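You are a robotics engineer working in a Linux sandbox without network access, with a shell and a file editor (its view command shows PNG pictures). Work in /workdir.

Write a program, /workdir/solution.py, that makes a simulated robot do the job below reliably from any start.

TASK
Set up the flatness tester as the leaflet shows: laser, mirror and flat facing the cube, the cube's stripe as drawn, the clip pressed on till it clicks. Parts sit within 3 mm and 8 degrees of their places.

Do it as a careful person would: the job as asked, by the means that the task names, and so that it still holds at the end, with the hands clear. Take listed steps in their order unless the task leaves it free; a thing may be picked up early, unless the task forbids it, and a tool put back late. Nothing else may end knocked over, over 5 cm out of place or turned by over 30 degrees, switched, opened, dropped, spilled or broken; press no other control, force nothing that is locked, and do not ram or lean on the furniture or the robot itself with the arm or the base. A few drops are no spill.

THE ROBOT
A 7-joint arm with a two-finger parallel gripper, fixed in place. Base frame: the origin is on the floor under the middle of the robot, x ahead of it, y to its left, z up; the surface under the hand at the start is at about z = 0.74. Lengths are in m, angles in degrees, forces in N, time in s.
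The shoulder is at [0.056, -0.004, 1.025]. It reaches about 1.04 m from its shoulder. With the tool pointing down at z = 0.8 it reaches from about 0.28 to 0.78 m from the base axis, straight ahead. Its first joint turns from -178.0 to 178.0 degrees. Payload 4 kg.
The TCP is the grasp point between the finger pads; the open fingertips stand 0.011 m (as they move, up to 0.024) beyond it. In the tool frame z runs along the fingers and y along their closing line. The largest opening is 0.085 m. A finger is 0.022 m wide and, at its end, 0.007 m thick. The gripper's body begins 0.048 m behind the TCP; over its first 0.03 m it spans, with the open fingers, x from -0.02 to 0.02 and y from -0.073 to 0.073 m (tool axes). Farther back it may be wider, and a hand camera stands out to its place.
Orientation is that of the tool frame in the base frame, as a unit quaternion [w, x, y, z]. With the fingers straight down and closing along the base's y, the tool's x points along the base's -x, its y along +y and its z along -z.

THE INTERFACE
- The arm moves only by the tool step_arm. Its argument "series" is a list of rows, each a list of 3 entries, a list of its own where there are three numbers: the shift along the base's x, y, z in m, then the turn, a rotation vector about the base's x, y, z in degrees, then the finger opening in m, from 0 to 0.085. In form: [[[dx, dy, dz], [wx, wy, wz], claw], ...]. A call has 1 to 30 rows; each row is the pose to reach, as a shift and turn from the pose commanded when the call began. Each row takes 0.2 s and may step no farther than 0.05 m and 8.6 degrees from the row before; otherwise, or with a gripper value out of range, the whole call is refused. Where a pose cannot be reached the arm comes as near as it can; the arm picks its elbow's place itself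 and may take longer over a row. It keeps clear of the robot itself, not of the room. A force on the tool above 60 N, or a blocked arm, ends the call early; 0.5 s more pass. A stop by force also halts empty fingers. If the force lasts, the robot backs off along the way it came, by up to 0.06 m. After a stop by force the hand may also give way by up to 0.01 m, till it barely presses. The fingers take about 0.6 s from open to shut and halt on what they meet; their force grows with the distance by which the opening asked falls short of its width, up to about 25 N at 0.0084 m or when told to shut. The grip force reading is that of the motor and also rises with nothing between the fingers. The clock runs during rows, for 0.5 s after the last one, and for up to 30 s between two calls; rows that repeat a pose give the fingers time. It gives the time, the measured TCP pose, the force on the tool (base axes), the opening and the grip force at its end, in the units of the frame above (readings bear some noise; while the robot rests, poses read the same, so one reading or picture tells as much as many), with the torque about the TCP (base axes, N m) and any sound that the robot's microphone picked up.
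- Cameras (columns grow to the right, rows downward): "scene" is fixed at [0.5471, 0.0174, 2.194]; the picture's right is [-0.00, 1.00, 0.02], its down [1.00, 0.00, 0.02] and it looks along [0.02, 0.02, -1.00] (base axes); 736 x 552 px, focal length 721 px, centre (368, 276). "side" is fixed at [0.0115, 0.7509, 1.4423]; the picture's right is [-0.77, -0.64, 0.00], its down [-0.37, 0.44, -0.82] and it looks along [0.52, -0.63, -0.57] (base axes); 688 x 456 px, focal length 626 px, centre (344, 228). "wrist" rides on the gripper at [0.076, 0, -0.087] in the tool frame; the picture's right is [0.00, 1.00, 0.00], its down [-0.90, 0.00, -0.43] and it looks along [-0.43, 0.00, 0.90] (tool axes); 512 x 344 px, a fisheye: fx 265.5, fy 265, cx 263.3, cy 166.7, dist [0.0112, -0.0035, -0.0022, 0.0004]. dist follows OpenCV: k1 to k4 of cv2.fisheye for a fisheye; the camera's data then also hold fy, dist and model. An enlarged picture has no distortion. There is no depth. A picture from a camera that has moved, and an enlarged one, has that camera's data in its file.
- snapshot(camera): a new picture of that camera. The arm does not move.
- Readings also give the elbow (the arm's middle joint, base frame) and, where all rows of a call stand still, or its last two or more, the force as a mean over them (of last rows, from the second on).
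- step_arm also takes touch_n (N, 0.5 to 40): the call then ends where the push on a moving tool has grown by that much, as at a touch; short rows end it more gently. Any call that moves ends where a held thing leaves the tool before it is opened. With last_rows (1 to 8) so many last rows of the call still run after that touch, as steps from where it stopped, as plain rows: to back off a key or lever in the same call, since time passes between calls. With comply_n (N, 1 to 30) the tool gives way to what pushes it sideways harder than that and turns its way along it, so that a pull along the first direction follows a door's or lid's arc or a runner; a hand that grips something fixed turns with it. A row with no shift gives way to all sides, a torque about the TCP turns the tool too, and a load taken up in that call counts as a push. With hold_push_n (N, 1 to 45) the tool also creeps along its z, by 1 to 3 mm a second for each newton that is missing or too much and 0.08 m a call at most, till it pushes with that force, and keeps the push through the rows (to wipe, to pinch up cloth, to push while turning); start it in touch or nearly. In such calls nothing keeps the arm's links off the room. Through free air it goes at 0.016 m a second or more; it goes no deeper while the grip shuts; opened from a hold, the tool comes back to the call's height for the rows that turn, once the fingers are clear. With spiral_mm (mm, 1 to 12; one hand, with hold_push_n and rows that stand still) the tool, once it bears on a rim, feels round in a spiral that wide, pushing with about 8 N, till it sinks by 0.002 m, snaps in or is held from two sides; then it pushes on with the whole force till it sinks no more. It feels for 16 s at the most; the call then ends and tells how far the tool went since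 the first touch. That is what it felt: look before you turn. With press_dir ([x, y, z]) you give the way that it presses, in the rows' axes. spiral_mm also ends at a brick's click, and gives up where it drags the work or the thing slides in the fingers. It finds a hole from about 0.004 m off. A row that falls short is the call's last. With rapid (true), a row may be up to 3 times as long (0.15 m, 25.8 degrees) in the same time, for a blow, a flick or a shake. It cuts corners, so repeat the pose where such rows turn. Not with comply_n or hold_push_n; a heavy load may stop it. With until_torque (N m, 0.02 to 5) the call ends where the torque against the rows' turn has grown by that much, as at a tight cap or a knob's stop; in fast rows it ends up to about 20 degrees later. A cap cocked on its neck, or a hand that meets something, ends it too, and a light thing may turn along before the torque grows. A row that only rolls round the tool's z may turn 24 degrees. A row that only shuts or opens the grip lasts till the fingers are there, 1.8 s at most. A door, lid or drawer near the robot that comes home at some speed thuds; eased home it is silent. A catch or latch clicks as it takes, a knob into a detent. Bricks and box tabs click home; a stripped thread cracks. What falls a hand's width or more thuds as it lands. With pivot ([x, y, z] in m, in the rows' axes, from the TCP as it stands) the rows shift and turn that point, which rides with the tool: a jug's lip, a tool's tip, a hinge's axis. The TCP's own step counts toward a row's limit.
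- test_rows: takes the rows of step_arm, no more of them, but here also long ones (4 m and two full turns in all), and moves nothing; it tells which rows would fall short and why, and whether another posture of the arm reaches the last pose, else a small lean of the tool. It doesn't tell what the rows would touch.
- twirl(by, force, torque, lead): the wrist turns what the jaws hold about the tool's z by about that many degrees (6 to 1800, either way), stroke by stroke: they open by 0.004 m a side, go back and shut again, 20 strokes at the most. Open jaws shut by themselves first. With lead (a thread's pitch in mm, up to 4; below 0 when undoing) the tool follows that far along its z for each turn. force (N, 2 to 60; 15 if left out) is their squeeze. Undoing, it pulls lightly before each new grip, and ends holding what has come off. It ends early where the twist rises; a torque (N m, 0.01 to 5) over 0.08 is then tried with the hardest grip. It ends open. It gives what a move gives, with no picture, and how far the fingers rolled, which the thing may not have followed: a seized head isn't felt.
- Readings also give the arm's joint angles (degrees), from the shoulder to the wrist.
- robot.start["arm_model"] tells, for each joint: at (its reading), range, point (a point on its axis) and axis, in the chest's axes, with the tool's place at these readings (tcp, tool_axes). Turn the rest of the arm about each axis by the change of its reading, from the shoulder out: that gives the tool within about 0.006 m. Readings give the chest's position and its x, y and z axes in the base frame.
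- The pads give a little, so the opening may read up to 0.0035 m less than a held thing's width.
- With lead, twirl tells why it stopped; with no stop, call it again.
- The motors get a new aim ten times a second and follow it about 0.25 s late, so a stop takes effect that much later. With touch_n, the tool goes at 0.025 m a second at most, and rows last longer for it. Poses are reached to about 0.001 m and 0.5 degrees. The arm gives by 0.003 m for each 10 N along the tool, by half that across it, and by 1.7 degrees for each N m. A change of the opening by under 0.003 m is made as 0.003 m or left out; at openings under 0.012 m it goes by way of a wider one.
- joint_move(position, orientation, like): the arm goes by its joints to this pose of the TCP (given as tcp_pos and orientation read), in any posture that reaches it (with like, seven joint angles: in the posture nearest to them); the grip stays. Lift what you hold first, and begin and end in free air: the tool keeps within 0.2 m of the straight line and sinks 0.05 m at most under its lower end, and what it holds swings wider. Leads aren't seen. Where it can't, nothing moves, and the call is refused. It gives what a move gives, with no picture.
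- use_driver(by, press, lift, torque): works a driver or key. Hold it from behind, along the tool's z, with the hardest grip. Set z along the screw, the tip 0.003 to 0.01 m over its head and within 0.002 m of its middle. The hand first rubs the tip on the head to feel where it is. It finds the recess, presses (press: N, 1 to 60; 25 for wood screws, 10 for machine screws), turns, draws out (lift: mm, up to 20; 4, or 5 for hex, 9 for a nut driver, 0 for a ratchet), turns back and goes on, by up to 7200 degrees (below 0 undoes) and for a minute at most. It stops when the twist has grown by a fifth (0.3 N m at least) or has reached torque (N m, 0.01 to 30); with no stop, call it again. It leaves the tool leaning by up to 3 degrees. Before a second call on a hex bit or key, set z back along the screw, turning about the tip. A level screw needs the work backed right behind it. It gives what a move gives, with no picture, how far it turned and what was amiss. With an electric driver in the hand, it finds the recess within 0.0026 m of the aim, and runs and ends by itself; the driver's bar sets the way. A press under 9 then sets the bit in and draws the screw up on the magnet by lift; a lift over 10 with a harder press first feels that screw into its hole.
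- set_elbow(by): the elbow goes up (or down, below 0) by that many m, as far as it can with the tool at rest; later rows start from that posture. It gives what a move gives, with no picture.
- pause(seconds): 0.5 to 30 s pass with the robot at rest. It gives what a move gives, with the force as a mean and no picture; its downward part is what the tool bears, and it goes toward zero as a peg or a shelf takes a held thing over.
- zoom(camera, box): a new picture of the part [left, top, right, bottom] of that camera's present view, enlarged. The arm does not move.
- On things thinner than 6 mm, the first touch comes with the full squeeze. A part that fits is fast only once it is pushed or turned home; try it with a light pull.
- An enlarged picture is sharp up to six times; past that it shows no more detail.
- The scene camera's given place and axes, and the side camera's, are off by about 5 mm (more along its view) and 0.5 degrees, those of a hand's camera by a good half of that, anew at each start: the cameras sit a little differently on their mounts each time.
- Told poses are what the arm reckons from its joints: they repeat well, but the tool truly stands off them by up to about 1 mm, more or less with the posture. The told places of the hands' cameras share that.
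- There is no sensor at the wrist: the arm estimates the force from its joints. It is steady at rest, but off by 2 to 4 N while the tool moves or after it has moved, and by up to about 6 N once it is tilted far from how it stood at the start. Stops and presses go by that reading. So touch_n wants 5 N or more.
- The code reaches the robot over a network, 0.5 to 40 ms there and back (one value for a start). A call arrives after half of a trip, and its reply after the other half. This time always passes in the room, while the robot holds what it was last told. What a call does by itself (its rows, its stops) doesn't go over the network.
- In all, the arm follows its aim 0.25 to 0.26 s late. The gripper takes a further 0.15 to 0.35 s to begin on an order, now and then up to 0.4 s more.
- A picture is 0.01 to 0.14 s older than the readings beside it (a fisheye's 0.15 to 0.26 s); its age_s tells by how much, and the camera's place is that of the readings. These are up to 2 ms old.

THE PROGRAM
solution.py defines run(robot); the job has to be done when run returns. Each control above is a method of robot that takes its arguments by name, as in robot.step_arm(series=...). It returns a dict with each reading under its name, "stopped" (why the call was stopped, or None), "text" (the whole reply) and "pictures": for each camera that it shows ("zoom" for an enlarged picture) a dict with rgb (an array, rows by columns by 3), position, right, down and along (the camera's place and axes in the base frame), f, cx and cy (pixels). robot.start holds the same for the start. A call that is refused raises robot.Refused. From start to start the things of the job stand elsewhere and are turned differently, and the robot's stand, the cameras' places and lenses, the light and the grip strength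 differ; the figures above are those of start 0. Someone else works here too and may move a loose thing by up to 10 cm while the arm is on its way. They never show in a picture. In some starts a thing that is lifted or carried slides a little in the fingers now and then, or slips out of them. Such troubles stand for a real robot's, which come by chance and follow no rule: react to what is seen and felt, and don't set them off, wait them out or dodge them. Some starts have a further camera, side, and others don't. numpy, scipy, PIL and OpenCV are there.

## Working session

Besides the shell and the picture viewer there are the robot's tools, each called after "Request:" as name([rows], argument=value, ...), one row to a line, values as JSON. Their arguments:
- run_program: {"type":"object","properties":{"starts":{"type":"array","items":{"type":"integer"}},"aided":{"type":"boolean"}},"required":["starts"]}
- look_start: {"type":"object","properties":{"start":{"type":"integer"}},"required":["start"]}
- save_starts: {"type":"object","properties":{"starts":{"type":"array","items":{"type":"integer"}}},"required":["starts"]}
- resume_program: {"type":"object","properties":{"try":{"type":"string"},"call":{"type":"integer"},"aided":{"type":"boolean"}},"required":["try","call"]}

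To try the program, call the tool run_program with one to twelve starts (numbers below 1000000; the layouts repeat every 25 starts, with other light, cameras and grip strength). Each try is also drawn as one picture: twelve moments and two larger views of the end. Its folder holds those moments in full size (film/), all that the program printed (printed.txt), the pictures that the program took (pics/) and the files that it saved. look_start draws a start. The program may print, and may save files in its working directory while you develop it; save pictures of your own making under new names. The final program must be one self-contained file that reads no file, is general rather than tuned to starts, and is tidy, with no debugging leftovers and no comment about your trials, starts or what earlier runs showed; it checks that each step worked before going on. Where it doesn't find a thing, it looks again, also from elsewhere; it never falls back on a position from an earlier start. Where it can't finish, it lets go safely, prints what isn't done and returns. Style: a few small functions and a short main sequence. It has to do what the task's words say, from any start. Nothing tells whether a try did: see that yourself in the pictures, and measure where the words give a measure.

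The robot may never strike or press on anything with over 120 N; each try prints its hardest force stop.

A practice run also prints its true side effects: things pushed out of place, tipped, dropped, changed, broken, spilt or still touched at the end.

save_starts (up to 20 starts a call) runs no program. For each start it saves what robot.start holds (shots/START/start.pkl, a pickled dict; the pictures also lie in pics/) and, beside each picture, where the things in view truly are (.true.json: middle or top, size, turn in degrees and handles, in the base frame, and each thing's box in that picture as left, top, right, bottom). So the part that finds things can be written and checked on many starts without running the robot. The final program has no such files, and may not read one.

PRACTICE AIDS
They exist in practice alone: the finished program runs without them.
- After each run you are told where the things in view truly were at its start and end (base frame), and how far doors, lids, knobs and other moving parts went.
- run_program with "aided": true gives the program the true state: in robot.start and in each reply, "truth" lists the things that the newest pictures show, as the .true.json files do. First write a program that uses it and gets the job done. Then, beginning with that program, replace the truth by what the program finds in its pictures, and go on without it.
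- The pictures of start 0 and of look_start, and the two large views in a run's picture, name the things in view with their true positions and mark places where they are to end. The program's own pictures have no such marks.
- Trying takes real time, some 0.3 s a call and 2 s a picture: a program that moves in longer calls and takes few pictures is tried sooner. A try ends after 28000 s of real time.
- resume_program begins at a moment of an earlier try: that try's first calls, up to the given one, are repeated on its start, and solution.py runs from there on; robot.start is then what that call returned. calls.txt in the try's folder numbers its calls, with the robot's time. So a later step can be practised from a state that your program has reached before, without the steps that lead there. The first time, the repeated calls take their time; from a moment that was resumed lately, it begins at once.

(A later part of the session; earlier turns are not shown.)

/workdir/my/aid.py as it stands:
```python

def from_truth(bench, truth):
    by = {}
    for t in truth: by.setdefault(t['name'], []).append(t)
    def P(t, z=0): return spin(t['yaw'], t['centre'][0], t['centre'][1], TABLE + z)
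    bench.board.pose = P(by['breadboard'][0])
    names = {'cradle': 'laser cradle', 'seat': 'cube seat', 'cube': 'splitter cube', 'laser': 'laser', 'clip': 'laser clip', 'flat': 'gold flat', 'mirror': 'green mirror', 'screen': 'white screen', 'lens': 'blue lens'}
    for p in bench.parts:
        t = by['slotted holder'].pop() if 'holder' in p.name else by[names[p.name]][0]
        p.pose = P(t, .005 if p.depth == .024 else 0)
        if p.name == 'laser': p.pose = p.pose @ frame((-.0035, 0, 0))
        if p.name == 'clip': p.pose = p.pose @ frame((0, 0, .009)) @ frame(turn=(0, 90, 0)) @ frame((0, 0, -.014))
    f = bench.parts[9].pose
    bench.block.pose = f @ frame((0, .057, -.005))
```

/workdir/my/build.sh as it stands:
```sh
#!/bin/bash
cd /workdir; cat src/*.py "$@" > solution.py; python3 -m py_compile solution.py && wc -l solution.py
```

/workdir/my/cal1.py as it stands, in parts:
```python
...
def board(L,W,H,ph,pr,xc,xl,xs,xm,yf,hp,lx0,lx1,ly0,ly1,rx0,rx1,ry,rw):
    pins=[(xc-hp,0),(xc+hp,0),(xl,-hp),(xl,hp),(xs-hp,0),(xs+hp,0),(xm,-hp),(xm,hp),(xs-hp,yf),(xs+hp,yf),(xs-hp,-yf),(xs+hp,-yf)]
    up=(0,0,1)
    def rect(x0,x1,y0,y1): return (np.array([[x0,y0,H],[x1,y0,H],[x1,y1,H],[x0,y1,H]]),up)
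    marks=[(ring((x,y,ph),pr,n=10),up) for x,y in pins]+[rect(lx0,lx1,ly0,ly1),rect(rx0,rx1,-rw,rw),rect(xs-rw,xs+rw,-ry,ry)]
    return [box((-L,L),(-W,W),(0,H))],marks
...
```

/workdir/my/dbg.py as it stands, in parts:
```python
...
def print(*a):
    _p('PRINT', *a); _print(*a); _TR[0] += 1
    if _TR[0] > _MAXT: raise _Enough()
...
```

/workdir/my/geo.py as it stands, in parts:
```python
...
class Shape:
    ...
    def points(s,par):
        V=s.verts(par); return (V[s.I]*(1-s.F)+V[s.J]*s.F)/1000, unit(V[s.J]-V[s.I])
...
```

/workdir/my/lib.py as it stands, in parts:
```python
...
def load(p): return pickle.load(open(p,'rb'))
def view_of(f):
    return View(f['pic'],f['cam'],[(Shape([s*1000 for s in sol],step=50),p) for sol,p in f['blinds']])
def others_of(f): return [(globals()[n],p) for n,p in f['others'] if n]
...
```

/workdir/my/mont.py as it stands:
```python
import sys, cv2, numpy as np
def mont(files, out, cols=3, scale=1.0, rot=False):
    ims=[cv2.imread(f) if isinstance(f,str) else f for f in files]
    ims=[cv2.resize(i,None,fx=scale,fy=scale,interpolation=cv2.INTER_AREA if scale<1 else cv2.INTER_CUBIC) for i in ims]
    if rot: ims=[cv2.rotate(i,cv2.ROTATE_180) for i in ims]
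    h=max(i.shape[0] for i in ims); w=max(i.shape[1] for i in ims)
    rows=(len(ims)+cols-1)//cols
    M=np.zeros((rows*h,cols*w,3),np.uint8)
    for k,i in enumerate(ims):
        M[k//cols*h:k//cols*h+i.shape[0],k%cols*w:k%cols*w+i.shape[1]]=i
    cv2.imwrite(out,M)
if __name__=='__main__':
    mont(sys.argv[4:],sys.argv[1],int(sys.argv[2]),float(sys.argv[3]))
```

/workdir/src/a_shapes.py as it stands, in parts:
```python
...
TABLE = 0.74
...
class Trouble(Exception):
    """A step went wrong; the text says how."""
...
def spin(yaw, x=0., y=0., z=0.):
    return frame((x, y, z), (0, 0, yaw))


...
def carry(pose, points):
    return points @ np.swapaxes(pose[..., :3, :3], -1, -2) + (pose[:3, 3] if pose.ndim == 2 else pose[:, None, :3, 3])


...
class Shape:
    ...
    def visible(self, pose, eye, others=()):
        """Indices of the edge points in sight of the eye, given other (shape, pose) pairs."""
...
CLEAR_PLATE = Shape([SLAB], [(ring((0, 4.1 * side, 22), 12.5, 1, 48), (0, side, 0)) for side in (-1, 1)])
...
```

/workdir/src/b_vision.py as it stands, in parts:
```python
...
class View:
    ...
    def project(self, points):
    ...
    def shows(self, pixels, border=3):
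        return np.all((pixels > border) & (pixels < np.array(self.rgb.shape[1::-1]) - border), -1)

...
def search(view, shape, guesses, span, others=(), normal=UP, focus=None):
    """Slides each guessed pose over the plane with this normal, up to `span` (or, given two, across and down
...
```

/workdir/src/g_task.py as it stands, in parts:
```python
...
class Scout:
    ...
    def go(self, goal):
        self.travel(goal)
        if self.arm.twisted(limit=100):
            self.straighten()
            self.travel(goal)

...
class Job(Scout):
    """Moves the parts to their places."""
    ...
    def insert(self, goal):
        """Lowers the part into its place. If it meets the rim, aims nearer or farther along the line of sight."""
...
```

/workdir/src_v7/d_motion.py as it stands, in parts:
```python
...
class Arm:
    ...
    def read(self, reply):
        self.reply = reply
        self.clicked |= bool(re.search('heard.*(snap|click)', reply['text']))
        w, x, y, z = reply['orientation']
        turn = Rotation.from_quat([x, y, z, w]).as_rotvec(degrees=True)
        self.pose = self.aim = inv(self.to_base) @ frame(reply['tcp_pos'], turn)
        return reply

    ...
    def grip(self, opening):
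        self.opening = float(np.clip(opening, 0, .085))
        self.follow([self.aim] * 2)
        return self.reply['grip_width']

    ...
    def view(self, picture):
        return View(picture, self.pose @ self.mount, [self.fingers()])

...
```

```bash
cd /workdir; cat > my/drop.py <<'E'

_MAXT = 14
_line_up = Job.line_up; _DROP = {'cradle', 'cube', 'laser', 'clip', 'flat holder', 'lens holder', 'mirror', 'screen'}
_rng = np.random.default_rng()
def line_up(self, goal):
    part = self.held
    if part.name in _DROP:
        _DROP.discard(part.name); B = self.bench.board.pose
        a, b = (carry(inv(B), p[:3, 3]) for p in (goal, self.taken_from))
        pts = a + (b - a) * np.linspace(0, 1, 200)[:, None]
        out = np.maximum(abs(pts[:, 0]) - .14, abs(pts[:, 1]) - .095)
        p = carry(B, pts[abs(out - _rng.uniform(-.008, .014)).argmin()])
        at = goal.copy(); at[:2, 3] = p[:2]; at[2, 3] = TABLE + .075
        self.go(at @ inv(self.in_hand)); self.arm.grip(.085)
        raise Trouble(f'let fall the {part.name}')
    return _line_up(self, goal)
Job.line_up = line_up
E
my/build.sh my/dbg.py my/drop.py; awk 'length>120' src/*.py; cp -r src src_v8
```

```text
1782 solution.py
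```

Request:
run_program(starts=[2,9])

```text
start 2: the program ran to its end; ended at 1620 s after 770 calls; force stops 0; side effects: none; picture: runs/042_start2/film.png
truly, at the start (base frame, m): breadboard middle [0.735, 0.033, 0.752], turned -90.0 degrees; slotted holder middle [0.658, -0.234, 0.757], turned 100.0 degrees; gold flat middle [0.669, -0.149, 0.768], turned -96.0 degrees; slotted holder middle [0.548, -0.043, 0.757], turned -82.0 degrees; blue lens middle [0.706, -0.153, 0.768], turned -96.0 degrees; slotted holder middle [0.614, -0.155, 0.757], turned 66.0 degrees; white screen middle [0.744, -0.157, 0.768], turned -96.0 degrees; slotted holder middle [0.772, -0.285, 0.757], turned 93.0 degrees; green mirror middle [0.782, -0.161, 0.768], turned -96.0 degrees; cube seat middle [0.476, 0.161, 0.753], turned -74.0 degrees; splitter cube middle [0.661, 0.211, 0.752], turned 82.0 degrees; laser cradle middle [0.757, 0.343, 0.756], turned 161.0 degrees; laser middle [0.564, 0.334, 0.752], turned 121.0 degrees; laser clip middle [0.538, 0.028, 0.749], turned 120.0 degrees
truly, at the end (base frame, m): breadboard middle [0.735, 0.033, 0.752], turned -90.0 degrees; slotted holder middle [0.805, 0.002, 0.773], turned -90.0 degrees; gold flat middle [0.805, 0.002, 0.789], turned -90.0 degrees; slotted holder middle [0.665, 0.002, 0.773], turned -90.0 degrees; blue lens middle [0.736, 0.066, 0.789], turned 0.0 degrees; slotted holder middle [0.735, -0.076, 0.773], turned 179.0 degrees; white screen middle [0.665, 0.002, 0.789], turned 90.0 degrees; slotted holder middle [0.736, 0.066, 0.773], turned 180.0 degrees; green mirror middle [0.735, -0.076, 0.789], turned 179.0 degrees; cube seat middle [0.735, 0.002, 0.769], turned -90.0 degrees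; splitter cube middle [0.735, 0.002, 0.788], turned -90.0 degrees; laser cradle middle [0.736, 0.131, 0.772], turned -89.0 degrees; laser middle [0.736, 0.127, 0.788], turned -87.0 degrees; laser clip middle [0.736, 0.131, 0.79], turned -89.0 degrees; slotted block middle [0.725, -0.155, 0.749], turned -96.0 degrees
Looking again: let fall the cradle
Looking again: let fall the cube
Looking again: let fall the laser
Looking again: let fall the clip
Looking again: let fall the flat holder
Looking again: let fall the lens holder
Looking again: let fall the mirror
Looking again: let fall the screen
The flatness tester is set up.

start 9: the program ran to its end; ended at 2403 s after 1038 calls; force stops 0; side effects: none; picture: runs/042_start9/film.png
truly, at the start (base frame, m): breadboard middle [0.618, 0.093, 0.752], turned -99.0 degrees; slotted holder middle [0.414, 0.086, 0.757], turned 83.0 degrees; gold flat middle [0.559, -0.123, 0.768], turned -79.0 degrees; slotted holder middle [0.83, -0.221, 0.757], turned -75.0 degrees; blue lens middle [0.596, -0.116, 0.768], turned -79.0 degrees; slotted holder middle [0.341, -0.068, 0.757], turned 157.0 degrees; white screen middle [0.634, -0.109, 0.768], turned -79.0 degrees; slotted holder middle [0.796, -0.121, 0.757], turned 136.0 degrees; green mirror middle [0.671, -0.102, 0.768], turned -79.0 degrees; cube seat middle [0.507, 0.354, 0.753], turned -83.0 degrees; splitter cube middle [0.686, 0.368, 0.752], turned -112.0 degrees; laser cradle middle [0.441, 0.165, 0.756], turned 93.0 degrees; laser middle [0.615, 0.334, 0.752], turned -13.0 degrees; laser clip middle [0.337, 0.294, 0.749], turned 58.0 degrees; slotted block middle [0.615, -0.113, 0.749], turned -79.0 degrees
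truly, at the end (base frame, m): breadboard middle [0.618, 0.093, 0.752], turned -99.0 degrees; slotted holder middle [0.623, 0.125, 0.773], turned -9.0 degrees; gold flat middle [0.683, 0.052, 0.789], turned -99.0 degrees; slotted holder middle [0.545, 0.073, 0.773], turned 81.0 degrees; blue lens middle [0.607, -0.115, 0.768], turned -80.0 degrees; slotted holder middle [0.602, -0.014, 0.773], turned 171.0 degrees; white screen middle [0.603, -0.074, 0.768], turned -63.0 degrees; slotted holder middle [0.683, 0.053, 0.773], turned 81.0 degrees; green mirror middle [0.603, -0.014, 0.789], turned 171.0 degrees; cube seat middle [0.613, 0.063, 0.769], turned -99.0 degrees; splitter cube middle [0.613, 0.063, 0.788], turned -99.0 degrees; laser cradle middle [0.633, 0.19, 0.772], turned 81.0 degrees; laser middle [0.632, 0.186, 0.788], turned -99.0 degrees; laser clip middle [0.633, 0.19, 0.79], turned 81.0 degrees; slotted block middle [0.626, -0.111, 0.749], turned -79.0 degrees; master disk middle [0.615, -0.34, 0.765], turned 90.0 degrees
Looking again: let fall the cradle
Looking again: the cradle is not in the hand as it was
Looking again: the cradle is not where it was
Looking again: let fall the cube
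Looking again: stopped in row 8: the held thing left the tool; the commanded pose is now the measured one
Looking again: let fall the clip
Looking again: let fall the flat holder
Looking again: stopped in row 17: the held thing left the tool; the commanded pose is now the measured one
Looking again: let fall the mirror
Looking again: let fall the screen
Looking again: the fingers missed the screen
Looking again: the screen is not where it was
Looking again: the screen was not found
Looking again: the fingers missed the screen
Looking again: the screen is not where it was
enough
```

```bash
cd /workdir; R=runs/042_start9; n=$(grep -n "let fall the screen" $R/log.txt | head -1 | cut -d: -f1); tail -n +$n $R/log.txt | grep -v "   mv" | grep -v "locate \(HOLDER\|SEAT\|CRADLE\|CLIP\|LASER\|CUBE\)" | cut -c1-190 | head -150
```

```text
[2544] PRINT Looking again: let fall the screen
[2544] FREE_HAND
[2548] TAKE_STOCK
[2552]  fit#187 sight_board BOARD score 0.85/454 [625.5  -1.9 739.7] [-108.3   -0.1    0.5] moved [-0.3 -0.8  0.1] [-0.2 -0.5  0.1]
[2557]  fit#188 locate BLOCK score 0.91/169 [ 588.7 -202.5  739.2] [-88.9  -0.2  -0.1] moved [0.5 0.5 0.1] [-0.1  0.1  0. ]
[2561]  fit#189 locate FACED_PLATE score 0.90/101 [ 593.4 -104.1  766.4] [161.4   0.1   0.1] moved [ 0.5 -0.5  0.3] [-0.3  0.1  0. ]
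[2565]  fit#190 locate CLEAR_PLATE score 0.90/181 [ 570.2 -203.4  745.4] [91.   0.2  0.1] moved [ 0.7  1.  -0.1] [-0.  -0.2 -0. ]
[2569] FIND screen
[2569] LOOK_AROUND
[2584] IDENTIFY screen
[2590]  fit#192 locate CLEAR_PLATE score 0.45/41 [ 617.3 -213.2  744.7] [90.9 -0.5 -0.3] moved [ 9.4 -9.4 -0.6] [ 0.3 -0.2  0.3]
[2591]  fit#193 lean CLEAR_PLATE score 0.65/69 [ 608.2 -202.2  740.9] [89.4 -6.   9.4] moved [-5.2  8.8 -4.2] [ 5.5  9.7 -1. ]
[2591]  -> identify False [ 607.7 -204.1  745.2] [-89.4  -0.2  -0.1] 
[2591] IDENTIFY screen
[2596]  fit#194 locate CLEAR_PLATE score 0.48/52 [ 532.8 -216.   744.3] [-89.   -0.2  -0.6] moved [  0.  -11.5  -0.1] [  0.3   0.  179. ]
[2597]  fit#195 lean CLEAR_PLATE score 0.68/83 [ 525.2 -211.7  741.2] [-90.    2.8  -8.5] moved [-4.4  3.1 -3.4] [ 3.   8.  -0.8]
[2597]  -> identify False [ 532.9 -204.5  744.4] [-88.1  -0.2  -0.4] 
[2597] IDENTIFY screen
[2603]  fit#196 locate CLEAR_PLATE score 0.31/-4 [ 653.7 -212.2  745.2] [78.3 -0.2 -0.1] moved [  7.6 -10.4   0.8] [  0.   -0.2 -12.9]
[2604]  fit#197 lean CLEAR_PLATE score 0.55/78 [ 658.9 -209.2  745.2] [91.6  2.6  5.8] moved [ 7.5  4.2 -0.1] [-2.3  6.1 13.1]
[2604]  -> identify False [ 646.1 -202.   744.4] [-88.7  -0.2   0.1] 
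[2625] IDENTIFY screen
[2645]  fit#198 locate CLEAR_PLATE score 0.50/70 [ 604.9 -205.6  759.4] [90.9 -0.1 89.9] moved [ 0.  -1.6  0.1] [ 0.1 -0.1 -0.6]
[2646]  fit#199 lean CLEAR_PLATE score 0.57/114 [ 605.2 -205.6  759.9] [90.5 -1.5 87.7] moved [ 0.3 -0.2  1.3] [ 1.4 -2.2 -0.4]
[2653]  fit#200 locate CLEAR_PLATE score 0.52/99 [ 606.3 -200.7  760.6] [90.4 -1.4 87.9] moved [1.1 4.8 0.6] [-0.1  0.2 -0.2]
[2654]  fit#201 lean CLEAR_PLATE score 0.55/110 [ 606.1 -201.   760.2] [90.7 -0.6 88.7] moved [-0.2 -0.1 -0.7] [-0.8  0.8  0.4]
[2654]  -> identify False [ 605.2 -205.6  759.9] [90.5 -1.5 87.7] 
[2654] IDENTIFY screen
[2660]  fit#202 locate CLEAR_PLATE score 0.54/87 [ 605.2 -204.6  759.5] [-89.    0.  -89.9] moved [ 0.  -0.6 -0.5] [ -0.2  -0.  179.9]
[2661]  fit#203 lean CLEAR_PLATE score 0.57/97 [ 605.3 -204.8  759.7] [-89.   -0.3 -89.2] moved [ 0.1 -0.1  0.4] [-0.3 -0.7  0. ]
[2668]  fit#204 locate CLEAR_PLATE score 0.52/79 [ 605.5 -200.5  759.8] [-89.   -0.1 -89.8] moved [0.4 4.1 0.3] [-0.1 -0.1 -0.1]
[2669]  fit#205 lean CLEAR_PLATE score 0.52/97 [ 606.2 -200.1  760.8] [-88.6  -1.3 -87.5] moved [0.6 0.7 1.9] [-1.2 -2.2  0.4]
[2669]  -> identify False [ 605.2 -204.6  759.5] [-89.    0.  -89.9] 
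[2672] IDENTIFY screen
[2681]  fit#206 locate CLEAR_PLATE score 0.49/65 [ 605.1 -205.5  759.8] [91.1 -0.2 89.9] moved [ 0.2 -1.5  0.4] [ 0.1 -0.1 -0.4]
[2683]  fit#207 lean CLEAR_PLATE score 0.51/93 [ 605.8 -205.5  761. ] [90.3 -2.7 85.8] moved [ 0.6 -0.4  2.8] [ 2.6 -4.  -0.9]
[2683]  -> identify False [ 605.1 -205.5  759.8] [91.1 -0.2 89.9] 
[2683] IDENTIFY screen
[2687]  fit#208 locate CLEAR_PLATE score 0.52/77 [ 605.7 -204.9  760.3] [-89.1   0.4 -89.6] moved [ 0.6 -0.9  0.3] [ -0.5  -0.6 179.8]
[2688]  fit#209 lean CLEAR_PLATE score 0.49/81 [ 606.5 -204.9  761.1] [-89.8   2.4 -86.2] moved [ 0.7 -0.3  2.2] [ 2.  -3.4 -0.8]
[2695]  fit#210 locate CLEAR_PLATE score 0.58/97 [ 651.4 -200.2  760.3] [-89.2   0.3  90.5] moved [-0.3  4.  -0.3] [-0.1 -0.1 -0.1]
[2696]  fit#211 lean CLEAR_PLATE score 0.58/97 [ 651.4 -200.2  760.3] [-89.2   0.3  90.5] moved [0. 0. 0.] [0. 0. 0.]
[2696]  -> identify True [ 651.4 -200.2  760.3] [-89.2   0.3  90.5] 
[2696]  -> find None [ 651.4 -200.2  760.3] [-89.2   0.3  90.5] 
[2696] INSTALL screen
[2711]  plan screen axis 0 costs 2.4 [('0.0', 0.7, [-179.0, 0.0, -0.0]), ('0.3', 0.7, [-150.0, 0.0, 0.0])] tcp [ 0.  23.2 23. ] [497.9 157.5 744. ] [-60.  -0.  90.] (False,)
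[2711] PICK screen
[2711] TAKE_HOLD screen
[2728]  fit#212 locate CLEAR_PLATE score 0.60/107 [ 652.6 -201.5  759. ] [-89.1   0.3  90.6] moved [ 1.2 -1.4 -1.4] [ 0.  -0.1  0.1]
[2730]  fit#213 lean CLEAR_PLATE score 0.61/121 [ 650.7 -201.3  764.2] [-88.3  -1.3 100. ] moved [-1.5 -0.2  1.5] [-1.4 -9.4  0.9]
[2738] PRINT Looking again: the fingers missed the screen
[2738] FREE_HAND
[2741] TAKE_STOCK
[2745]  fit#214 sight_board BOARD score 0.91/490 [626.1  -1.4 740.2] [-108.2    0.    -0.1] moved [ 0.3 -0.3  0.5] [0.1 0.1 0.2]
[2750]  fit#215 locate BLOCK score 0.91/176 [ 588.2 -203.   738.8] [-89.1  -0.2  -0.1] moved [-0.5 -0.5 -0.5] [ 0.   0.  -0.1]
[2753]  fit#216 locate FACED_PLATE score 0.84/168 [ 594.  -103.7  766.8] [161.4   0.2  -0.1] moved [0.5 0.3 0.4] [ 0.2 -0.2  0.1]
[2757]  fit#217 locate CLEAR_PLATE score 0.46/60 [ 652.6 -201.5  760.9] [-89.2   0.3  90.8] moved [0.  0.  1.9] [-0.  -0.1 -0.1]
[2758]  fit#218 lean CLEAR_PLATE score 0.60/123 [ 653.4 -201.4  763.7] [-89.3   0.5  92.5] moved [0.8 0.2 2.1] [ 0.3 -1.8 -0.1]
[2762]  fit#219 locate CLEAR_PLATE score 0.87/159 [ 570.1 -203.   745.2] [90.9  0.1  0.2] moved [-0.1  0.4 -0.1] [ 0.   0.1 -0.1]
[2766] INSTALL screen
[2779]  plan screen axis 0 costs 4.4 [('3.0', 1.2, [0.0, -48.0, 1.0]), ('3.5', 0.0, [110.0, 45.0, 0.0])] tcp [ 0.  20.6 32.3] [478. 146. 740.] [20.  0.  0.] (False,)
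[2779] PICK screen
[2779] TAKE_HOLD screen
[2797]  fit#221 locate CLEAR_PLATE score 0.00/0 [ 632.4 -211.6  763.7] [-97.3   0.5  92.5] moved [-20.9  -7.    0. ] [-0.  0. -8.]
[2797]  fit#222 lean CLEAR_PLATE score 0.83/45 [ 636.  -207.3  783.9] [-101.4   -0.1  149.8] moved [15.   3.7  1.3] [ -9.9 -56.4  -4. ]
[2798] PRINT Looking again: the screen is not where it was
[2798] FREE_HAND
[2802] TAKE_STOCK
[2815]  fit#223 sight_board BOARD score 0.53/176 [621.1   4.4 744.3] [-108.3    0.2   -0.3] moved [-4.7  5.4  4.6] [0.3 0.2 0.1]
[2816] SURVEY
[2932]  fit#224 locate BLOCK score 0.86/208 [ 588.4 -203.1  739. ] [-89.1  -0.1  -0.3] moved [ 0.2 -0.1  0.3] [ 0.1  0.1 -0. ]
[2938]  fit#225 locate FACED_PLATE score 0.89/132 [683.9 -51.  766.3] [-108.6   -0.2   -0. ] moved [0.1 0.5 0.2] [-0.2 -0.3  0.1]
[2942]  fit#226 locate FACED_PLATE score 0.88/200 [ 592.8 -103.8  765.9] [161.5  -0.1  -0. ] moved [-1.1 -0.  -0.9] [-0.   0.3  0.1]
[2945]  fit#227 locate CLEAR_PLATE score 0.37/12 [ 632.6 -198.6  784.5] [-92.4  -0.2 149.8] moved [-3.6  6.9  0.6] [-0.1  0.1  9. ]
[2946]  fit#228 lean CLEAR_PLATE score 0.85/82 [ 614.7 -198.8  777.1] [-92.8   9.5 160. ] moved [-14.    3.3  -8.8] [  9.2 -10.6  -1.2]
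[2950]  fit#229 locate CLEAR_PLATE score 0.88/171 [ 569.5 -203.   744.5] [91.   0.1  0.1] moved [-0.6  0.  -0.8] [ 0.  -0.1  0.1]
[2962] IDENTIFY cube
[2974]  -> identify True [615.7 -29.1 775.1] [-108.3   -0.3    0.1] 
[2993] FIND screen
[2994] IDENTIFY screen
[3000]  fit#240 locate CLEAR_PLATE score 0.47/47 [ 532.8 -216.4  744.9] [-88.9  -0.1  -0.5] moved [  0.9 -10.9   0.4] [  0.4   0.  179.7]
[3001]  fit#241 lean CLEAR_PLATE score 0.79/87 [ 515.1 -211.4  741.2] [-88.1  -2.7 -20.2] moved [-10.    6.2  -5.1] [-3.1 19.6  0.4]
[3009]  fit#242 locate CLEAR_PLATE score 0.41/25 [ 530.1 -199.7  784.1] [-88.5  -2.8 160.6] moved [-0.5  9.1 -0.3] [-0.  -0.8 -0.4]
[3010]  fit#243 lean CLEAR_PLATE score 0.74/102 [ 529.3 -198.2  790.3] [-89.5   1.8 177.2] moved [5.6 3.4 4.8] [  4.8 -16.6  -0.9]
[3015]  fit#244 locate CLEAR_PLATE score 0.33/0 [ 526.2 -191.2  789.9] [-88.3   2.  177. ] moved [-3.2  7.1 -0.4] [0.2 0.2 1.2]
[3016]  fit#245 lean CLEAR_PLATE score 0.66/99 [ 511.9 -192.   785.4] [ -92.2  -10.4 -169.7] moved [-9.1 -5.8 -3.8] [-12.4 -13.2  -2.9]
[3028]  fit#246 locate CLEAR_PLATE score 0.38/15 [ 507.9 -199.4  785.6] [ -92.4  -10.4 -170.2] moved [-4.2 -7.4  0.2] [ 0.   0.5 -0.3]
[3029]  fit#247 lean CLEAR_PLATE score 0.75/119 [ 513.2 -215.1  787.8] [ -88.2    3.  -171.6] moved [  4.9 -10.2   1.8] [13.4  1.3  4.1]
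[3029]  -> identify False [ 513.2 -215.1  787.8] [ -88.2    3.  -171.6] 
[3029] LOOK_AROUND
[3043] IDENTIFY screen
[3050]  fit#248 locate CLEAR_PLATE score 0.46/41 [ 654.1 -209.5  742.9] [-89.   -0.2  -0.3] moved [ 9.9 -8.  -0.8] [  -0.1   -0.2 -179.3]
[3051]  fit#249 lean CLEAR_PLATE score 0.55/72 [ 657.9 -206.8  743.7] [-89.3   0.4  -5.8] moved [6.  2.5 0.7] [ 0.5  5.5 -0.3]
[3051]  -> identify False [ 644.2 -201.4  743.6] [-89.7  -0.1  -0.3] 
[3051] IDENTIFY screen
[3055]  fit#250 locate CLEAR_PLATE score 0.50/55 [ 616.7 -213.6  743.4] [-88.9  -0.2  -0.6] moved [  7.  -11.6  -0.4] [  0.    0.2 178. ]
[3056]  fit#251 lean CLEAR_PLATE score 0.77/64 [ 602.1 -208.8  738.9] [-89.7   2.4 -16.6] moved [-8.3  3.8 -5.5] [ 2.4 16.  -0.5]
[3056]  -> identify False [ 609.7 -202.   743.9] [-86.9  -0.1  -0.6] 
[3056] IDENTIFY screen
[3060]  fit#252 locate CLEAR_PLATE score 0.47/45 [ 531.5 -217.9  745. ] [-89.1   0.   -0.3] moved [  0.6 -13.3   0.4] [  -0.4    0.1 -177.7]
[3061]  fit#253 lean CLEAR_PLATE score 0.71/79 [ 524.  -207.8  742.6] [-91.8   9.2  -8.8] moved [-4.3  6.4 -3. ] [ 9.2  8.4 -2. ]
[3068]  fit#254 locate CLEAR_PLATE score 0.56/61 [ 530.9 -204.2  786.7] [-92.3   9.2 171.2] moved [ 0.2 11.1 -0.8] [ 0.1 -0.  -0.5]
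[3069]  fit#255 lean CLEAR_PLATE score 0.75/82 [ 538.4 -200.3  783.9] [-90.3   4.1 169.5] moved [ 6.6  1.8 -2.9] [-5.1  1.8  2.2]
[3069]  -> identify False [ 530.8 -215.2  787.5] [-91.8   9.2 171.2] 
[3074] IDENTIFY screen
[3083]  fit#256 locate CLEAR_PLATE score 0.40/32 [ 539.4 -216.5  799.6] [ 91.    0.  149.5] moved [-3.5 -3.9  0.7] [ 0.1 -0.1 -8.9]
[3084]  fit#257 lean CLEAR_PLATE score 0.60/67 [ 537.2 -216.3  791.2] [  85.5  -11.6 -172.3] moved [-16.6   4.8 -11. ] [12.4 37.6 -1.3]
[3091]  fit#258 locate CLEAR_PLATE score 0.30/-7 [ 530.1 -211.9  791.3] [  88.   -11.7 -172.3] moved [-7.3  4.4  0.1] [0.1 0.  2.5]
[3092]  fit#259 lean CLEAR_PLATE score 0.69/93 [ 531.7 -192.4  792.4] [  95.7   15.  -179.7] moved [5.  8.8 1.2] [-26.5  -8.3   7.7]
[3099]  fit#260 locate CLEAR_PLATE score 0.41/25 [ 526.6 -187.7  791.4] [  85.3   15.  -179.9] moved [-6.2  4.7 -1. ] [ -0.   -0.2 -10.3]
[3100]  fit#261 lean CLEAR_PLATE score 0.66/90 [ 512.4 -190.9  786.3] [ 87.2  14.2 170.4] moved [-10.1  -3.   -4.8] [ 0.1 -9.5  4.3]
[3110]  fit#262 locate CLEAR_PLATE score 0.53/74 [ 513.5 -201.9  786.7] [ 87.1  14.3 171. ] moved [  0.9 -11.    0.3] [-0.1  0.6 -0.2]
[3111]  fit#263 lean CLEAR_PLATE score 0.77/125 [ 513.7 -215.   786.8] [ 91.7  -2.9 171.7] moved [ 0.2 -6.  -0.6] [17.3  0.5  4.5]
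[3111]  -> identify False [ 513.7 -215.   786.8] [ 91.7  -2.9 171.7] 
[3111] IDENTIFY screen
[3118]  fit#264 locate CLEAR_PLATE score 0.38/19 [ 541.5 -212.8  797.2] [-88.6  -0.1 149.7] moved [ 1.9 -1.7 -2.3] [   0.4   -0.1 -179.6]
[3119]  fit#265 lean CLEAR_PLATE score 0.70/91 [ 531.8 -210.8  790.9] [-89.   -0.3 171.6] moved [-1.5  2.1 -9.2] [  0.2 -21.8  -0.3]
[3125]  fit#266 locate CLEAR_PLATE score 0.60/59 [ 529.8 -201.2  789.3] [-88.9  -0.3 171.7] moved [-2.   9.5 -1.6] [-0.  -0.1  0.1]
[3126]  fit#267 lean CLEAR_PLATE score 0.72/93 [ 529.9 -198.9  789.8] [-89.8   2.7 175.7] moved [1.7 3.6 0.3] [ 3.  -4.  -0.9]
[3132]  fit#268 locate CLEAR_PLATE score 0.28/-19 [ 520.  -196.3  791.2] [-90.4  -0.6 171.6] moved [-9.8  4.9  1.9] [-0.2  0.  -1.5]
[3133]  fit#269 lean CLEAR_PLATE score 0.61/94 [ 512.7 -186.9  789.2] [ -91.6  -10.1 -178.2] moved [-3.4  5.5 -1.9] [ -9.7 -10.   -0.2]
[3143]  fit#270 locate CLEAR_PLATE score 0.40/27 [ 512.5 -196.1  789.2] [ -91.4  -10.1 -177.9] moved [ 0.  -9.1  0. ] [ 0.  -0.3  0.3]
[3144]  fit#271 lean CLEAR_PLATE score 0.77/113 [ 513.4 -214.   787.3] [ -86.6    9.1 -171.1] moved [  3.5 -10.1  -1.7] [19.3 -6.5  4.7]
[3144]  -> identify False [ 513.4 -214.   787.3] [ -86.6    9.1 -171.1] 
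[3144] IDENTIFY screen
[3150]  fit#272 locate CLEAR_PLATE score 0.42/27 [ 655.4 -208.9  745.2] [90.7 -0.2 -0.4] moved [10.  -9.3  1. ] [ 0.1 -0.2  0.1]
[3151]  fit#273 lean CLEAR_PLATE score 0.53/68 [ 658.  -192.9  748.6] [ 85.5 -24.5   8.1] moved [5.2 6.3 1.1] [24.6  7.5 -3.3]
[3151]  -> identify False [ 645.2 -199.7  744.1] [-89.4  -0.1  -0.2] 
[3151] IDENTIFY screen
[3156]  fit#274 locate CLEAR_PLATE score 0.50/54 [ 617.5 -212.7  743.5] [90.9  0.2 -0.3] moved [ 7.1 -9.3 -0.5] [-0.3  0.  -0.5]
[3157]  fit#275 lean CLEAR_PLATE score 0.66/72 [ 609.1 -201.9  740.3] [89.1 -6.4  8.8] moved [-4.8  8.1 -3.6] [ 6.6  9.  -1.4]
[3157]  -> identify False [ 610.1 -203.4  744. ] [-88.5  -0.1  -0.3] 
[3174] IDENTIFY screen
[3189]  fit#276 locate CLEAR_PLATE score 0.37/17 [ 657.  -231.3  758.3] [ 28.2 -89.9 -28.2] moved [16.  -3.1  0.6] [  0.1   0.1 175. ]
[3190]  fit#277 lean CLEAR_PLATE score 0.74/125 [ 660.5 -229.6  762.3] [-45.2 -79.8  47.3] moved [3.7 0.7 6.7] [7.4 7.  2.1]
[3197]  fit#278 locate CLEAR_PLATE score 0.27/-14 [ 661.4 -221.7  761.9] [-44.7 -80.   48.8] moved [ 0.9  7.1 -0.6] [ 0.1 -0.3  1.9]
[3198]  fit#279 lean CLEAR_PLATE score 0.50/65 [ 657.7 -224.3  785.5] [ 138.5  -74.2 -135.8] moved [-3.5 -2.4 16.5] [-17.4 -19.   -1.4]
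[3198]  -> identify False [ 660.5 -229.6  762.3] [-45.2 -79.8  47.3] unsure
[3198] IDENTIFY screen
[3204]  fit#280 locate CLEAR_PLATE score 0.49/82 [ 624.3 -233.   761.8] [-178.8   -0.3   90.3] moved [-9.  -2.4 -0.4] [  -0.4   -0.5 -179.2]
[3205]  fit#281 lean CLEAR_PLATE score 0.54/109 [ 624.6 -233.5  764. ] [-178.9    1.1   92.1] moved [ 0.4 -0.6  1.5] [-1.7 -1.5 -0.1]
[3205]  -> identify False [ 632.9 -230.6  762.1] [-179.6   -0.1   90. ] unsure
[3205] IDENTIFY screen
[3211]  fit#282 locate CLEAR_PLATE score 0.58/111 [ 631.3 -234.   761.9] [-178.9    0.2   90. ] moved [  2.6 -10.3   0.2] [-0.2 -0.1 90.1]
[3212]  fit#283 lean CLEAR_PLATE score 0.60/120 [ 631.3 -233.8  761.6] [-178.9   -0.5   88.6] moved [-0.1  0.2  0.3] [ 1.4  0.6 -0. ]
[3218]  fit#284 locate CLEAR_PLATE score 0.43/47 [ 635.3 -230.8  762.3] [-179.3    0.2   89.9] moved [4.1 3.3 0.5] [ 0.1  0.  -0.4]
[3219]  fit#285 lean CLEAR_PLATE score 0.54/89 [ 633.4 -229.2  757.8] [-178.2   -7.1   93.8] moved [-2.5  1.4 -6. ] [-4.   7.1  1.3]
[3219]  -> identify False [ 631.3 -234.   761.9] [-178.9    0.2   90. ] 
[3219] IDENTIFY screen
[3226]  fit#286 locate CLEAR_PLATE score 0.52/75 [ 649.4 -204.8  759.7] [ 91.1  -0.1 -89.9] moved [-1.9 -4.4 -1.8] [  -0.1    0.2 -179.9]
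```

```bash
cd /workdir; R=runs/042_start9; python3 - <<'E'
import glob,cv2,sys
sys.path.insert(0,'/workdir/my')
from mont import mont
ims=[]
for n in (187,188,190,192,194,198,200,210,212,222,224,229):
    f=glob.glob('/workdir/runs/042_start9/f%03d_*.jpg'%n)[0]; im=cv2.resize(cv2.imread(f),(375,375),interpolation=cv2.INTER_AREA); cv2.putText(im,str(n),(4,18),0,.6,(0,0,255),2); ims.append(im)
mont(ims,'/workdir/my/m2.png',4)
E
n=$(grep -n "fit#286" $R/log.txt | head -1 | cut -d: -f1); tail -n +$n $R/log.txt | grep "identify\|PRINT\|LOOK_AROUND\|SURVEY" | cut -c1-120 | head -60
```

```text
[3227]  -> identify False [ 651.3 -200.4  761.6] [ 90.9   0.  -90. ] 
[3529]  -> identify False [ 807.9 -159.3  780.3] [-154.2  -39.   162.6] 
[3552]  -> identify False [ 758.8 -162.1  745.6] [-132.5  -57.3  -34.6] 
[3561]  -> identify False [ 732.4 -127.3  794.2] [-123.8  -51.    28.5] 
[3602]  -> identify False [ 797.  -193.   779.5] [-14.6 -54.6 -15.3] 
[3607]  -> identify False [ 526.8 -180.3  738.1] [ 1.  25.  73.7] 
[3668]  -> identify False [ 647.  -208.6  789.8] [ -89.8   -2.6 -174.5] unsure
[3674]  -> identify False [ 658.6 -181.   782.6] [  1.  -89.4  91.5] unsure
[3685]  -> identify False [ 663.4 -181.7  777.2] [-43.7 -78.9 133.2] unsure
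[3692]  -> identify False [ 676.2 -141.   780.6] [71.7  0.   0. ] unsure
[3818]  -> identify False [549.   95.  778.9] [-110.4   -8.9    9.2] 
[3845]  -> identify False [525.  555.5 786.1] [ -93.3  -35.9 -178.4] 
[3883]  -> identify False [553.2 117.1 806.5] [125.9 -73.1 -55.4] 
[3898]  -> identify False [576.3 130.6 773.5] [ 31.  -66.3  43.3] unsure
[3898] PRINT Looking again: the screen was not found
[3905] SURVEY
[4049]  -> identify True [615.7 -29.4 774.9] [-108.3   -0.3    0.2] 
[4102]  -> identify False [ 661.5 -203.6  740.6] [ 89.7   3.9 -18.1] unsure
[4102] LOOK_AROUND
[4121]  -> identify False [ 609.1 -207.3  743.7] [-88.1  -0.2  -0.4] unsure
[4155]  -> identify False [ 647.6 -208.   790.6] [ 92.2  -5.2 174.2] 
[4164]  -> identify False [ 530.9 -201.4  743.9] [-87.6  -0.1  -0.3] 
[4206]  -> identify False [ 605.  -201.1  761.6] [91.  0. 90.] 
[4220]  -> identify True [ 650.3 -199.3  759.7] [ 91.    3.  -89.7] 
[4266] PRINT Looking again: the fingers missed the screen
[4305]  -> identify True [ 580.4 -203.1  744.8] [-89.2  -0.5   0.2] 
[4343] PRINT Looking again: the screen is not where it was
```

View /workdir/my/m2.png

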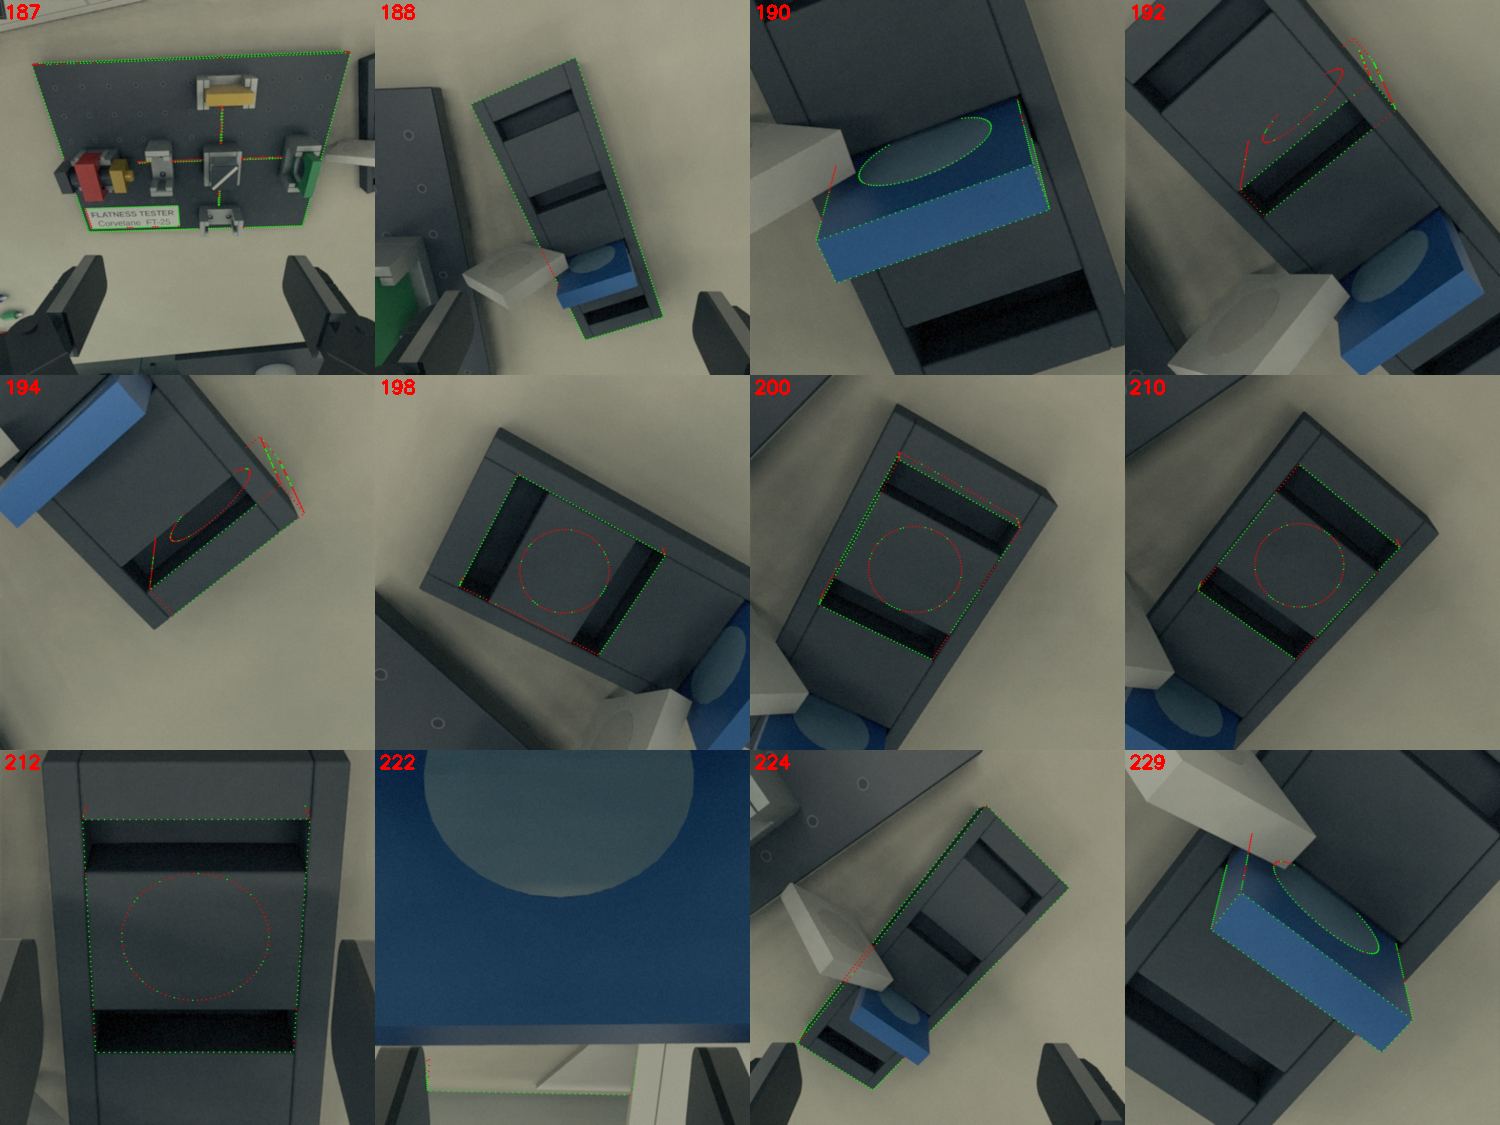

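```bash
cd /workdir; cat > my/t10.py <<'E'
exec(open('/workdir/my/lib.py').read()); import re,os
def bright(view, shape, pose, others):
    seen = shape.visible(pose, view.eye, [*others, *view.blinds])
    seen = seen[(shape.points[seen, 0] > shape.high[0] - .018) & ~shape.is_mark[seen]]
    pixels = view.project(carry(pose, shape.points[seen] - .002 * (shape.n1[seen] + shape.n2[seen])))
    columns, rows = np.rint(pixels[view.shows(pixels)]).astype(int).T
    rgb = np.median(view.rgb[rows, columns], 0) + 1. if len(rows) else np.ones(3)
    return rgb.mean()/np.percentile(view.rgb,90), rgb.mean()
for R in sys.argv[1:]:
    R=R.rstrip('/')+'/'
    if not os.path.exists(R+'fits.pkl') or not os.path.exists(R+'log.txt'): continue
    F={f['n']:f for f in load(R+'fits.pkl')}; cur=None
    for l in open(R+'log.txt'):
        if 'IDENTIFY screen\n' in l: cur=[]
        elif cur is not None and 'fit#' in l: cur.append(F.get(int(re.search(r'fit#(\d+)',l)[1])))
        elif cur is not None and '-> identify' in l:
            if all(cur) and cur:
                fs=[f for f in cur if f['caller']=='locate']
                b=[max(bright(view_of(f),CLEAR_PLATE,f['pose']@spin(t),others_of(f)) for t in (0,180)) for f in fs]
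                print('%.2f'%b[0][0],'True' in l,R[5:-1],'#%d'%fs[0]['n'],'score %.2f'%fs[0]['score'],np.round(b,2).tolist(),flush=True)
            cur=None
E
export OMP_NUM_THREADS=1 OPENBLAS_NUM_THREADS=1
python3 my/t10.py runs/01[89]_* runs/02[0-8]_* > my/id1.txt 2>&1 & python3 my/t10.py runs/029_* runs/03* runs/04* > my/id2.txt 2>&1; wait; cat my/id?.txt | grep True | sort -n | head -14; cat my/id?.txt | grep -c True; cat my/id?.txt | grep False | sort -n | cut -c1-50 | awk '{printf "%s ",$1}'
```

```text
0.12 True 042_start9 #208 score 0.52 [[0.12, 12.67], [0.1, 9.33]]
0.16 True 042_start9 #382 score 0.50 [[0.16, 14.67], [0.13, 13.0]]
0.93 True 019_start11 #14 score 0.87 [[0.93, 104.5], [1.0, 109.83]]
0.94 True 018_start11 #15 score 0.81 [[0.94, 101.83], [1.01, 121.67]]
0.99 True 020_start25 #14 score 0.85 [[0.99, 141.67], [1.03, 169.0]]
1.00 True 042_start2 #228 score 0.54 [[1.0, 100.0], [0.83, 109.33]]
1.02 True 034_start75 #14 score 0.87 [[1.02, 109.67], [1.04, 126.17]]
1.03 True 029_start39 #17 score 0.82 [[1.03, 131.0], [1.1, 154.17]]
1.03 True 034_start88 #14 score 0.86 [[1.03, 138.67], [1.12, 139.33]]
1.05 True 018_start8 #13 score 0.83 [[1.05, 136.0], [1.1, 138.17]]
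1.05 True 033_start73 #13 score 0.85 [[1.05, 110.67], [0.97, 125.0]]
1.06 True 019_start3 #96 score 0.82 [[1.06, 109.5], [1.04, 117.0]]
1.06 True 020_start36 #14 score 0.81 [[1.06, 110.17], [1.09, 127.83]]
1.06 True 023_start35 #14 score 0.85 [[1.06, 121.33], [1.13, 123.67]]
58
0.09 0.12 0.12 0.13 0.16 0.20 0.21 0.21 0.21 0.22 0.22 0.31 0.32 0.32 0.32 0.33 0.33 0.35 0.36 0.37 0.38 0.38 0.39 0.40 0.40 0.41 0.42 0.50 0.53 0.55 0.60 0.60 0.61 0.61 0.63 0.65 0.65 0.66 0.66 0.67 0.67 0.68 0.69 0.70 0.72 0.77 0.91 0.93 0.93 0.93 0.94 0.95 0.95 0.96 
```

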